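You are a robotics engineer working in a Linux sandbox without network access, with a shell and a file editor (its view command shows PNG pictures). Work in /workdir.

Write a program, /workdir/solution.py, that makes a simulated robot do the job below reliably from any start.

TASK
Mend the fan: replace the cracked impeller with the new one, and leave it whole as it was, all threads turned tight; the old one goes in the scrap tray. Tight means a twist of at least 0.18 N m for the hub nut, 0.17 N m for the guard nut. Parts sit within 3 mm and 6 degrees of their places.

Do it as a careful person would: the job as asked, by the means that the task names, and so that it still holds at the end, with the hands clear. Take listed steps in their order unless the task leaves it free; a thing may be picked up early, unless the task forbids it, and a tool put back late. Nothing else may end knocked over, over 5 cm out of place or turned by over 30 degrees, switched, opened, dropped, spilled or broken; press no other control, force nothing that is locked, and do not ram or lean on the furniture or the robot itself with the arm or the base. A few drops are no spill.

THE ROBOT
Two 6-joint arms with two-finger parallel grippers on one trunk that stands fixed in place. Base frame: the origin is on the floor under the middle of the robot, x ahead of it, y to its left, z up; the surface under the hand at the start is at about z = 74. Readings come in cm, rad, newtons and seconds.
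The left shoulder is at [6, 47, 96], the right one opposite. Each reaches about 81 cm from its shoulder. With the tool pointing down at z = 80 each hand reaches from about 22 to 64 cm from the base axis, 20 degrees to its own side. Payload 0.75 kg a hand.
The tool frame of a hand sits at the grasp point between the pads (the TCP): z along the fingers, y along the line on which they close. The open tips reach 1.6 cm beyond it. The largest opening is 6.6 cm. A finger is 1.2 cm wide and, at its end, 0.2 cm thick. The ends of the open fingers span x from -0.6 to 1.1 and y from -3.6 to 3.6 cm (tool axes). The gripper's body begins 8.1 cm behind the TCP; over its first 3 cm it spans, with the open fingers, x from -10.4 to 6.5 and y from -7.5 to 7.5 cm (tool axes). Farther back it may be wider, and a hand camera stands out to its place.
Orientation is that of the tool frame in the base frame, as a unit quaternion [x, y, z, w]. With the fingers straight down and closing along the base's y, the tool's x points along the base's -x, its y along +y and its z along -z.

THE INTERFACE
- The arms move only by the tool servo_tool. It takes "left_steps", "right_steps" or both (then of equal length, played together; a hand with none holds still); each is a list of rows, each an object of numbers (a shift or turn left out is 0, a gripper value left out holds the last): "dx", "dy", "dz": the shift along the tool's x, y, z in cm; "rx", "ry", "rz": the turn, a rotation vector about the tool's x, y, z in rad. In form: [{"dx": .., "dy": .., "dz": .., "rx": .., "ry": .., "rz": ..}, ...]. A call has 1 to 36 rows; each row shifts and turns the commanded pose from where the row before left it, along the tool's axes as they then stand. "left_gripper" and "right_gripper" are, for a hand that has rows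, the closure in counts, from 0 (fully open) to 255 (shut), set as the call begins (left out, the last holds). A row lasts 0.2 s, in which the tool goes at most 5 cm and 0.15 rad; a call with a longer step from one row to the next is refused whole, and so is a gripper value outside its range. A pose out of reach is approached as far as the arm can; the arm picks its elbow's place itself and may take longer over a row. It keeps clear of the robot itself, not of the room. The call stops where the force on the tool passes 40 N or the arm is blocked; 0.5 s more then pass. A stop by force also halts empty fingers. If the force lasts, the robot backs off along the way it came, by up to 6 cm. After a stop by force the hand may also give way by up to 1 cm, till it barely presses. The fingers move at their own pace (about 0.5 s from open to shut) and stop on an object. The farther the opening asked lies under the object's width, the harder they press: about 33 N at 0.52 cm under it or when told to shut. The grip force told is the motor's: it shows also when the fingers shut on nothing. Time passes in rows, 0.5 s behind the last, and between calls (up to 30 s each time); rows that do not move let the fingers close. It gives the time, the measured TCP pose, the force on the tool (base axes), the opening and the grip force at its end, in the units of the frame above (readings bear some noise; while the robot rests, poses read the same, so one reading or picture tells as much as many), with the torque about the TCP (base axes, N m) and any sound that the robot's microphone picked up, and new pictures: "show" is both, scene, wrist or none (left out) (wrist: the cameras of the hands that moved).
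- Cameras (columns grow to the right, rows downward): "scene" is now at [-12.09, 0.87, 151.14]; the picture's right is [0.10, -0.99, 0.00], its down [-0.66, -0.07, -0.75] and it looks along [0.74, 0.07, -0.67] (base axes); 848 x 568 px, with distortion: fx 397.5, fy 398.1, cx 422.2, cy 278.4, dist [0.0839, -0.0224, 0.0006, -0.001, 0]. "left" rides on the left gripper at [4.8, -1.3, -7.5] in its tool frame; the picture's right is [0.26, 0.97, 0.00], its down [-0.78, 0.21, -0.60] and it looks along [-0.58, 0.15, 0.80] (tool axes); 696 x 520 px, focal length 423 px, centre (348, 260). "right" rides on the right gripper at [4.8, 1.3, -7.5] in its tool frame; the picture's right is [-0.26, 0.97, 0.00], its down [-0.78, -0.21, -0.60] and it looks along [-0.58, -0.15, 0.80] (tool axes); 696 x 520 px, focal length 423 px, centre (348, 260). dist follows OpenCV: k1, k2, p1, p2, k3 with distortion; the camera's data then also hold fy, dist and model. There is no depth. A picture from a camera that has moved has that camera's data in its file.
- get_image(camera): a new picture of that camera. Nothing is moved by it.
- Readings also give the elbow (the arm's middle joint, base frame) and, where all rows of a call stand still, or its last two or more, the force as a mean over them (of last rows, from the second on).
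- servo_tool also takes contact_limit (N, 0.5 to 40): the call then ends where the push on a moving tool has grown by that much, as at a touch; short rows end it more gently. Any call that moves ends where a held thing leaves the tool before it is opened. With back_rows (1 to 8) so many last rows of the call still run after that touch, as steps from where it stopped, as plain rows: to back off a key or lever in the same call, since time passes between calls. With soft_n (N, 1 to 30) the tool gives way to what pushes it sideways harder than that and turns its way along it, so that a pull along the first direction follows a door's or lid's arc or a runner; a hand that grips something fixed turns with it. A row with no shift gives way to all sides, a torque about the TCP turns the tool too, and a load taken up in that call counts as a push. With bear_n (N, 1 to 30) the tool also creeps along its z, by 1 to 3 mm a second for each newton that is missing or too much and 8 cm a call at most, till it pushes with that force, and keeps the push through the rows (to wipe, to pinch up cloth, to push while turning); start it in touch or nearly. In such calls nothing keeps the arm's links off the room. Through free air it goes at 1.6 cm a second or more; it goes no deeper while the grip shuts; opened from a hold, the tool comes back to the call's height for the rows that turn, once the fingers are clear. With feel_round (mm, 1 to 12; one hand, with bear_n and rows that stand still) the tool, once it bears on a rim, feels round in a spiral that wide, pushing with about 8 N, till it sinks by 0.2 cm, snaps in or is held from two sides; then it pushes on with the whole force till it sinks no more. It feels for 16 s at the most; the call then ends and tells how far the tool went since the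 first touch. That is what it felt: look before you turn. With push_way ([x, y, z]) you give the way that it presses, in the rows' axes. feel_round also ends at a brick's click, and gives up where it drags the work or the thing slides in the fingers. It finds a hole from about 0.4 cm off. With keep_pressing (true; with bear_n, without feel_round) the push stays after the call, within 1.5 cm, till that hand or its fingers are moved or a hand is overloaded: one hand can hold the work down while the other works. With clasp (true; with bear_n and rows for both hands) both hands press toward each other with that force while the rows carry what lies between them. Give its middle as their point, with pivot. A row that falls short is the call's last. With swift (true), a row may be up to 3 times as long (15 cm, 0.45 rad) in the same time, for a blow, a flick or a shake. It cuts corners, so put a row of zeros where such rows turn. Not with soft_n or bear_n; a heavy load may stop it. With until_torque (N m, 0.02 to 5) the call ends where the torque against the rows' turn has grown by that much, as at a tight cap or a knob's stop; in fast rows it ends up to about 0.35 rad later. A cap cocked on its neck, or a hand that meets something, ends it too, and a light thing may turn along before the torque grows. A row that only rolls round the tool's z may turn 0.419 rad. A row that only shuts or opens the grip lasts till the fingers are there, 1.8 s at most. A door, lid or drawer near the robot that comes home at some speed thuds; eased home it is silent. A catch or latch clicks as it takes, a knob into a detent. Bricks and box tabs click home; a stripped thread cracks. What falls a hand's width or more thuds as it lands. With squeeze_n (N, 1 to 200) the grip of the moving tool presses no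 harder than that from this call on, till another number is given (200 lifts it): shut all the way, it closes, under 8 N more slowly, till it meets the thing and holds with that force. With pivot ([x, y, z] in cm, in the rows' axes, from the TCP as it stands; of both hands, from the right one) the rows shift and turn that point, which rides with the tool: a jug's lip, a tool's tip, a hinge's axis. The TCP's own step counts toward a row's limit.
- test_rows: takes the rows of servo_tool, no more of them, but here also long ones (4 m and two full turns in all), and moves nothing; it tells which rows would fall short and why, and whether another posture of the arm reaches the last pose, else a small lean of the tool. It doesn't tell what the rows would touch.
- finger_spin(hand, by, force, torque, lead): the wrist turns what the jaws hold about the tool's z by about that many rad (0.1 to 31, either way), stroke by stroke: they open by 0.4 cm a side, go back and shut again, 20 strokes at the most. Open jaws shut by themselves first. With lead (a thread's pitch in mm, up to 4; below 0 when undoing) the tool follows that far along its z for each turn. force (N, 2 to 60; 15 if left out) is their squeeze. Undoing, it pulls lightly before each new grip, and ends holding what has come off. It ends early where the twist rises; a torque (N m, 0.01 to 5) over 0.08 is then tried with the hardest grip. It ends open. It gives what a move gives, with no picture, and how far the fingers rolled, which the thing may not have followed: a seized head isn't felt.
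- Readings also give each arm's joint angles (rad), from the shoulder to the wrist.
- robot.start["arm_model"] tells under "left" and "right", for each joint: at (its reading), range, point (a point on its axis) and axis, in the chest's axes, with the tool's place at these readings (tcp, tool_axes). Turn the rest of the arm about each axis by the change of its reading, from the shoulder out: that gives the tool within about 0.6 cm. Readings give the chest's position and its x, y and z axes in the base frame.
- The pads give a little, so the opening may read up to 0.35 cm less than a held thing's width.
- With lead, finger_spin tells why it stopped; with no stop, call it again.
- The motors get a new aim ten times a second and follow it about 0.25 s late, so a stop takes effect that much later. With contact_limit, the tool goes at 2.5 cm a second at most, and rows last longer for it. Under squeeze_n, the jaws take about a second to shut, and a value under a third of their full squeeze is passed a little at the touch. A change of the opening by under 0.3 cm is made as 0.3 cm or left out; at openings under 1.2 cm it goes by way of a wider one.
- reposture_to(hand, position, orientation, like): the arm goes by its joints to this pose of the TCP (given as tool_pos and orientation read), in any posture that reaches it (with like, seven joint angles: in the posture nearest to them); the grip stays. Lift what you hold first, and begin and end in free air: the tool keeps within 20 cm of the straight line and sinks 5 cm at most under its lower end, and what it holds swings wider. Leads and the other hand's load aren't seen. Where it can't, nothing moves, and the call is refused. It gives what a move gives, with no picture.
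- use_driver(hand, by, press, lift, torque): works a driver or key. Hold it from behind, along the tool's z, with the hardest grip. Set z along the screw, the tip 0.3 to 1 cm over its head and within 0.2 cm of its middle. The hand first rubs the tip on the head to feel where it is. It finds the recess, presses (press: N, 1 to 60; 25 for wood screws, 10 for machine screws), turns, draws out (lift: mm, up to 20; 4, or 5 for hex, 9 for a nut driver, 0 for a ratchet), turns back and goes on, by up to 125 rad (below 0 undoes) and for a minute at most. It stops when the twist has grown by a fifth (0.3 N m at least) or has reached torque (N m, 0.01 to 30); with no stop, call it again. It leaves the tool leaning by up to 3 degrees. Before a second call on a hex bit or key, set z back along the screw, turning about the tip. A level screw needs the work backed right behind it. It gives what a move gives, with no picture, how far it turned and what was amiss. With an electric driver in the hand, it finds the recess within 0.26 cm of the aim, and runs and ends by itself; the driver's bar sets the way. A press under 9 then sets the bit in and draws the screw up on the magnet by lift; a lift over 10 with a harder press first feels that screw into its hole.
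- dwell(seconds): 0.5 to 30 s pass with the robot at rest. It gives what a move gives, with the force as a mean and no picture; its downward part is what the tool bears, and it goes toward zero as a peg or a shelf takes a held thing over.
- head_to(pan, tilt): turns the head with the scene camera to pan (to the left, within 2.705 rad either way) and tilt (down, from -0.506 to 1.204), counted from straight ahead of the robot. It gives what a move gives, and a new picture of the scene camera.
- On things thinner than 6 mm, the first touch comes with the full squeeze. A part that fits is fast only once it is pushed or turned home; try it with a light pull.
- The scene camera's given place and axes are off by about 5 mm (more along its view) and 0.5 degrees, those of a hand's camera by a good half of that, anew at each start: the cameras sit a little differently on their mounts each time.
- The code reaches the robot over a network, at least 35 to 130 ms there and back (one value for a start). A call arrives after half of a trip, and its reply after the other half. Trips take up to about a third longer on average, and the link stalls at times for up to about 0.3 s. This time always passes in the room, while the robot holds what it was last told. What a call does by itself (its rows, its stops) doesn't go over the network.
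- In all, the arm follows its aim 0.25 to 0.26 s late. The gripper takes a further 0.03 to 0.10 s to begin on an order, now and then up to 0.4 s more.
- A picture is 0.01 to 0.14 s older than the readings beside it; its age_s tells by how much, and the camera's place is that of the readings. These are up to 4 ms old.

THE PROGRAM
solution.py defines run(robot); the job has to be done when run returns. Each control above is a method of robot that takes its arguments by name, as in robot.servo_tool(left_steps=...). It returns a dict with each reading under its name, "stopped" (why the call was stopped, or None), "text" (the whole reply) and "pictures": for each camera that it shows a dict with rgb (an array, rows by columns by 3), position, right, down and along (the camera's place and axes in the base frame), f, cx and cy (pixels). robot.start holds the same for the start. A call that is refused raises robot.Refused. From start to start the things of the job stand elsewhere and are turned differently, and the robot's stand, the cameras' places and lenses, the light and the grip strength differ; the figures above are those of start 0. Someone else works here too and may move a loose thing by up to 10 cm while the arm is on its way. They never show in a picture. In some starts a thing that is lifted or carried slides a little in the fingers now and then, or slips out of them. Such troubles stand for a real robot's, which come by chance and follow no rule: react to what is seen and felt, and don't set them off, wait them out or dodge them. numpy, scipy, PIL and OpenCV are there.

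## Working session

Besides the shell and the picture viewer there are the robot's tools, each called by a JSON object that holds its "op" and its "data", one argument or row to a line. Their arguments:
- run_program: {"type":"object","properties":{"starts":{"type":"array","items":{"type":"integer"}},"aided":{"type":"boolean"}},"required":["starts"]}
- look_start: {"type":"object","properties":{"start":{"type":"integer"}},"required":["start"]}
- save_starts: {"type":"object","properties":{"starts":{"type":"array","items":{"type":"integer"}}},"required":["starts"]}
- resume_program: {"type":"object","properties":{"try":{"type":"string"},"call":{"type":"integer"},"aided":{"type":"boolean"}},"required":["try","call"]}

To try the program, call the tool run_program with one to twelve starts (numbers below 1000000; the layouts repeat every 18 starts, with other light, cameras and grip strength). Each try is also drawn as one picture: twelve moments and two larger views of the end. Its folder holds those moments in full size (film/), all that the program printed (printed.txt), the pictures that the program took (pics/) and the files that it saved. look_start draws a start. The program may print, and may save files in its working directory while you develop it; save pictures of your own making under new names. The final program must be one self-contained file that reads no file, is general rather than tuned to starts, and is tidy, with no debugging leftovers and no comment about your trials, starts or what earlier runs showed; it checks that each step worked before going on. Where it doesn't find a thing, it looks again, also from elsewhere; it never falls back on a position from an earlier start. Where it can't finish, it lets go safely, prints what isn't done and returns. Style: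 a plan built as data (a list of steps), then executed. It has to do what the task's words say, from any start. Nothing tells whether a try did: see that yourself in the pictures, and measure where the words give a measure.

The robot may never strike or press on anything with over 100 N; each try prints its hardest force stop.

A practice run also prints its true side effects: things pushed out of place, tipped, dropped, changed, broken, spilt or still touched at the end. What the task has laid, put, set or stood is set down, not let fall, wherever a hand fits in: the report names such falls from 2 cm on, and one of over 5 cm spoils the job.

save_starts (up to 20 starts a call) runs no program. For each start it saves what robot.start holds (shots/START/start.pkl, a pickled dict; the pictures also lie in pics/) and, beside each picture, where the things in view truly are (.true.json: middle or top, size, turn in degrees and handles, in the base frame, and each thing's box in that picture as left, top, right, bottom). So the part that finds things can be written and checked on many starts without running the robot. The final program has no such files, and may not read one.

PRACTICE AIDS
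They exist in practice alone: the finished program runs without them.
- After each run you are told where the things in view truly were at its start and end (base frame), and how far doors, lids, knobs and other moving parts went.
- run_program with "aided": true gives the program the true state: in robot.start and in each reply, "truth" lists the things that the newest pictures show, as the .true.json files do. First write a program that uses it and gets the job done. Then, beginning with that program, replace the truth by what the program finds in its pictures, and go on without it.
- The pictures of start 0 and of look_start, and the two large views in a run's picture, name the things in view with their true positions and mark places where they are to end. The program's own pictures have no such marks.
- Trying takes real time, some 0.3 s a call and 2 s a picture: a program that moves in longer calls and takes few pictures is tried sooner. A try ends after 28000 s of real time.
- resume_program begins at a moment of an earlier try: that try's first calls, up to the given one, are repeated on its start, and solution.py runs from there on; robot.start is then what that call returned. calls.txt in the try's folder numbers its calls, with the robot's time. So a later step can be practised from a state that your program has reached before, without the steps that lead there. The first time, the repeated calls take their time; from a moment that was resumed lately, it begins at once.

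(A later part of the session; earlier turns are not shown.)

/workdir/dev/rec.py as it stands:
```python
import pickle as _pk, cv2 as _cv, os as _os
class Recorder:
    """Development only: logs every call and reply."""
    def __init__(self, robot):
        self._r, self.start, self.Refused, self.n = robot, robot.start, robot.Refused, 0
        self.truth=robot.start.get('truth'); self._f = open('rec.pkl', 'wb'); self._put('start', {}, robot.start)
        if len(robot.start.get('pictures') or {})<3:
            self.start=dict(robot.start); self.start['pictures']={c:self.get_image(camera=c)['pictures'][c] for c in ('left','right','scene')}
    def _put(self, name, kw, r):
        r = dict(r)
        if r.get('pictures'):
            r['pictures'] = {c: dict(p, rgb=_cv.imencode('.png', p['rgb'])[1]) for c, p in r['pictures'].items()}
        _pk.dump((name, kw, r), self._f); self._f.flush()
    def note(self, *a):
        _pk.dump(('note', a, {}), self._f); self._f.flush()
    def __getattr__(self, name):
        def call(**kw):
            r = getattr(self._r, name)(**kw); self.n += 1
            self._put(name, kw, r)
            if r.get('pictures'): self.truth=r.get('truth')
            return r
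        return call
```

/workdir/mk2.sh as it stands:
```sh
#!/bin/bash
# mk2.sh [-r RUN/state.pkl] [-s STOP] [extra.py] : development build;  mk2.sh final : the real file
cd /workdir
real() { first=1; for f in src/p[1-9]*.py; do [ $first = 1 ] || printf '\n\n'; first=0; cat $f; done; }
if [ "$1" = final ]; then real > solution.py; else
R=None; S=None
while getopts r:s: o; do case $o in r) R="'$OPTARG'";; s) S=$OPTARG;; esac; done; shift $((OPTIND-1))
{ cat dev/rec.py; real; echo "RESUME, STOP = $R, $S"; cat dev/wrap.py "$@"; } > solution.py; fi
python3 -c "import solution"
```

```bash
cd /workdir && mv src src_067_untested && cp -r src_066 src && ./mk2.sh final && cmp solution.py runs/066_start112/solution.py && echo identical; grep -n "open(\|pickle\|truth\|imwrite\|^import\|^from" solution.py; grep -n "print(" solution.py | cut -c1-110
python3 - <<'E'
import cv2,numpy as np
ims=[]
for n in (101,103,104,105,106,107,108,109,111,112):
    im=cv2.imread(f'/workdir/runs/066_start{n}/film.png')[640:960,100:580].copy(); cv2.putText(im,str(n),(5,25),0,0.9,(0,255,255),2); ims.append(im)
ims+=[ims[0]*0]*2
cv2.imwrite('/workdir/v/ends066.png',np.vstack([np.hstack(ims[i:i+4]) for i in (0,4,8)]))
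E
grep -c slipped runs/066_start*/printed.txt | tr '\n' ' '
```

```text
identical
1:from collections import namedtuple
2:from contextlib import suppress
3:from itertools import chain, combinations, product
5:import cv2
6:import numpy as np
7:from scipy import ndimage
8:from scipy.spatial.transform import Rotation
1960:        print("hub nut tight: %.2f N m" % twist)
2045:        print("guard nuts tight:", ", ".join("%.2f N m at %.0f degrees past the seat" % (max(twist for _,
2085:            print("trouble:", trouble)
2100:                print("not done:", "; ".join(text for text, *_ in plan[number:]))
2102:        print("done: the fan is mended")
runs/066_start101/printed.txt:0 runs/066_start102/printed.txt:1 runs/066_start103/printed.txt:2 runs/066_start104/printed.txt:2 runs/066_start105/printed.txt:0 runs/066_start106/printed.txt:1 runs/066_start107/printed.txt:0 runs/066_start108/printed.txt:0 runs/066_start109/printed.txt:1 runs/066_start110/printed.txt:0 runs/066_start111/printed.txt:0 runs/066_start112/printed.txt:1 
```

View /workdir/v/ends066.png

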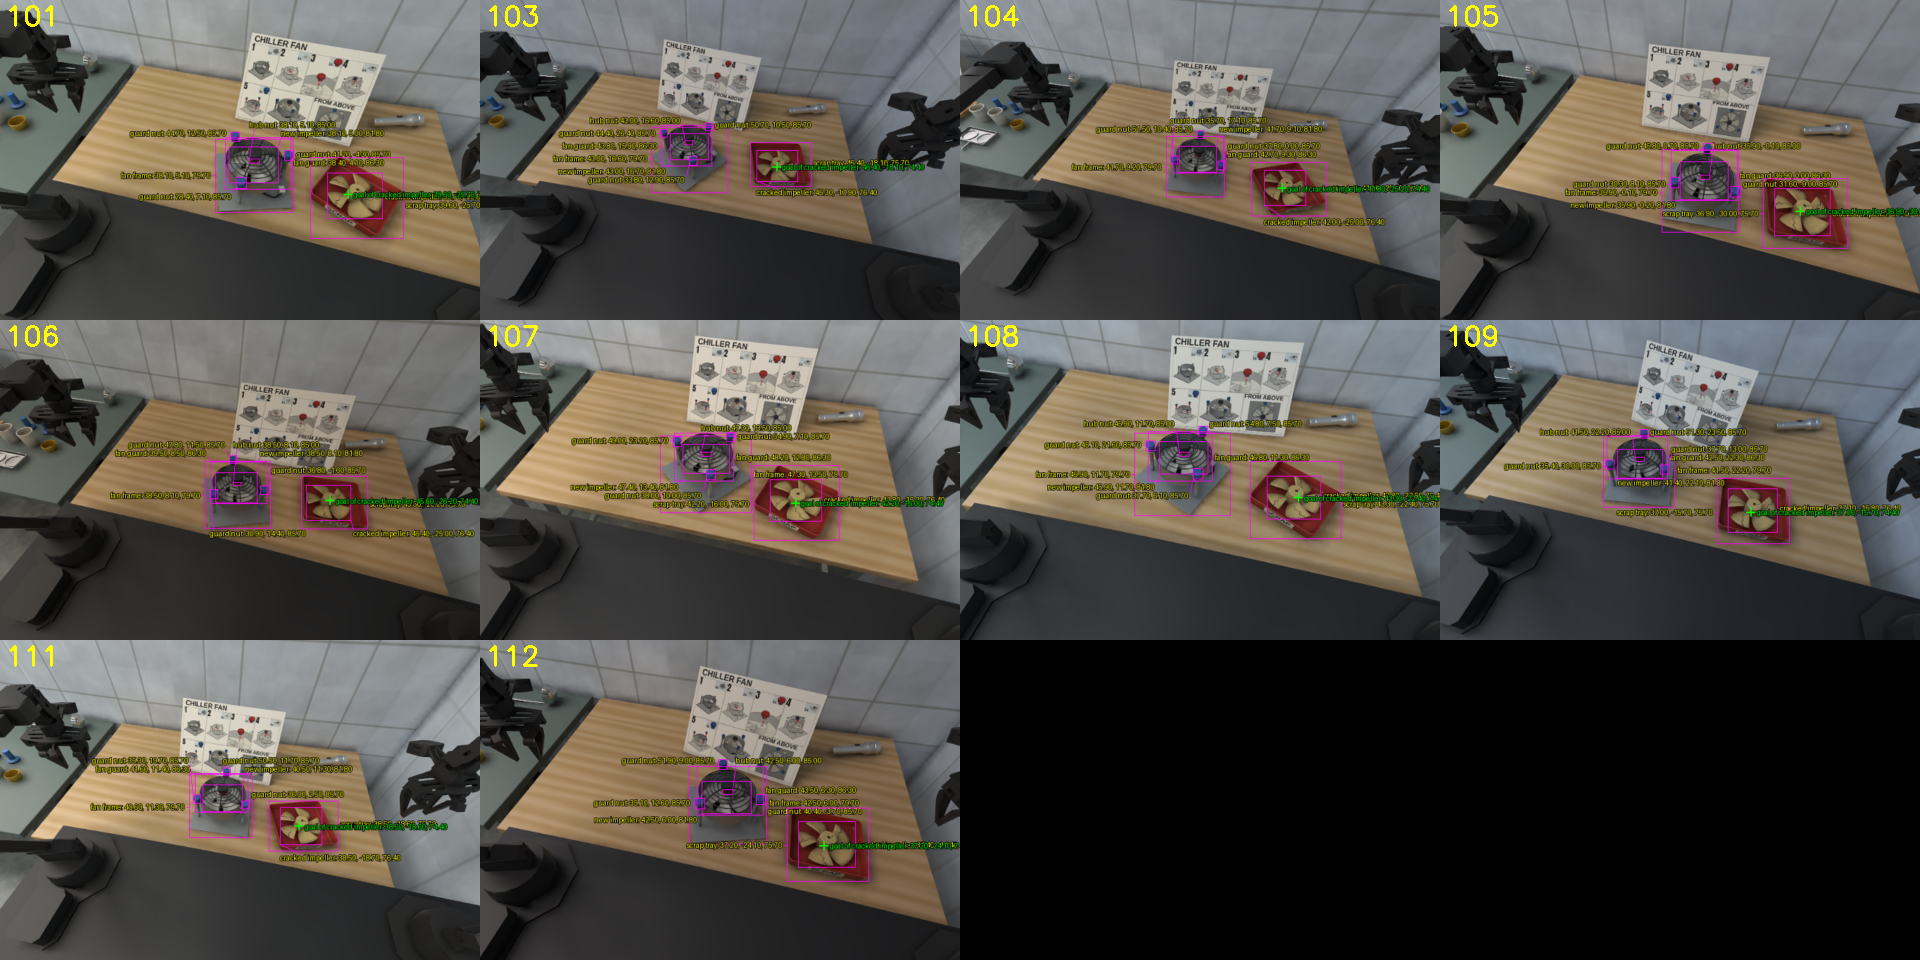

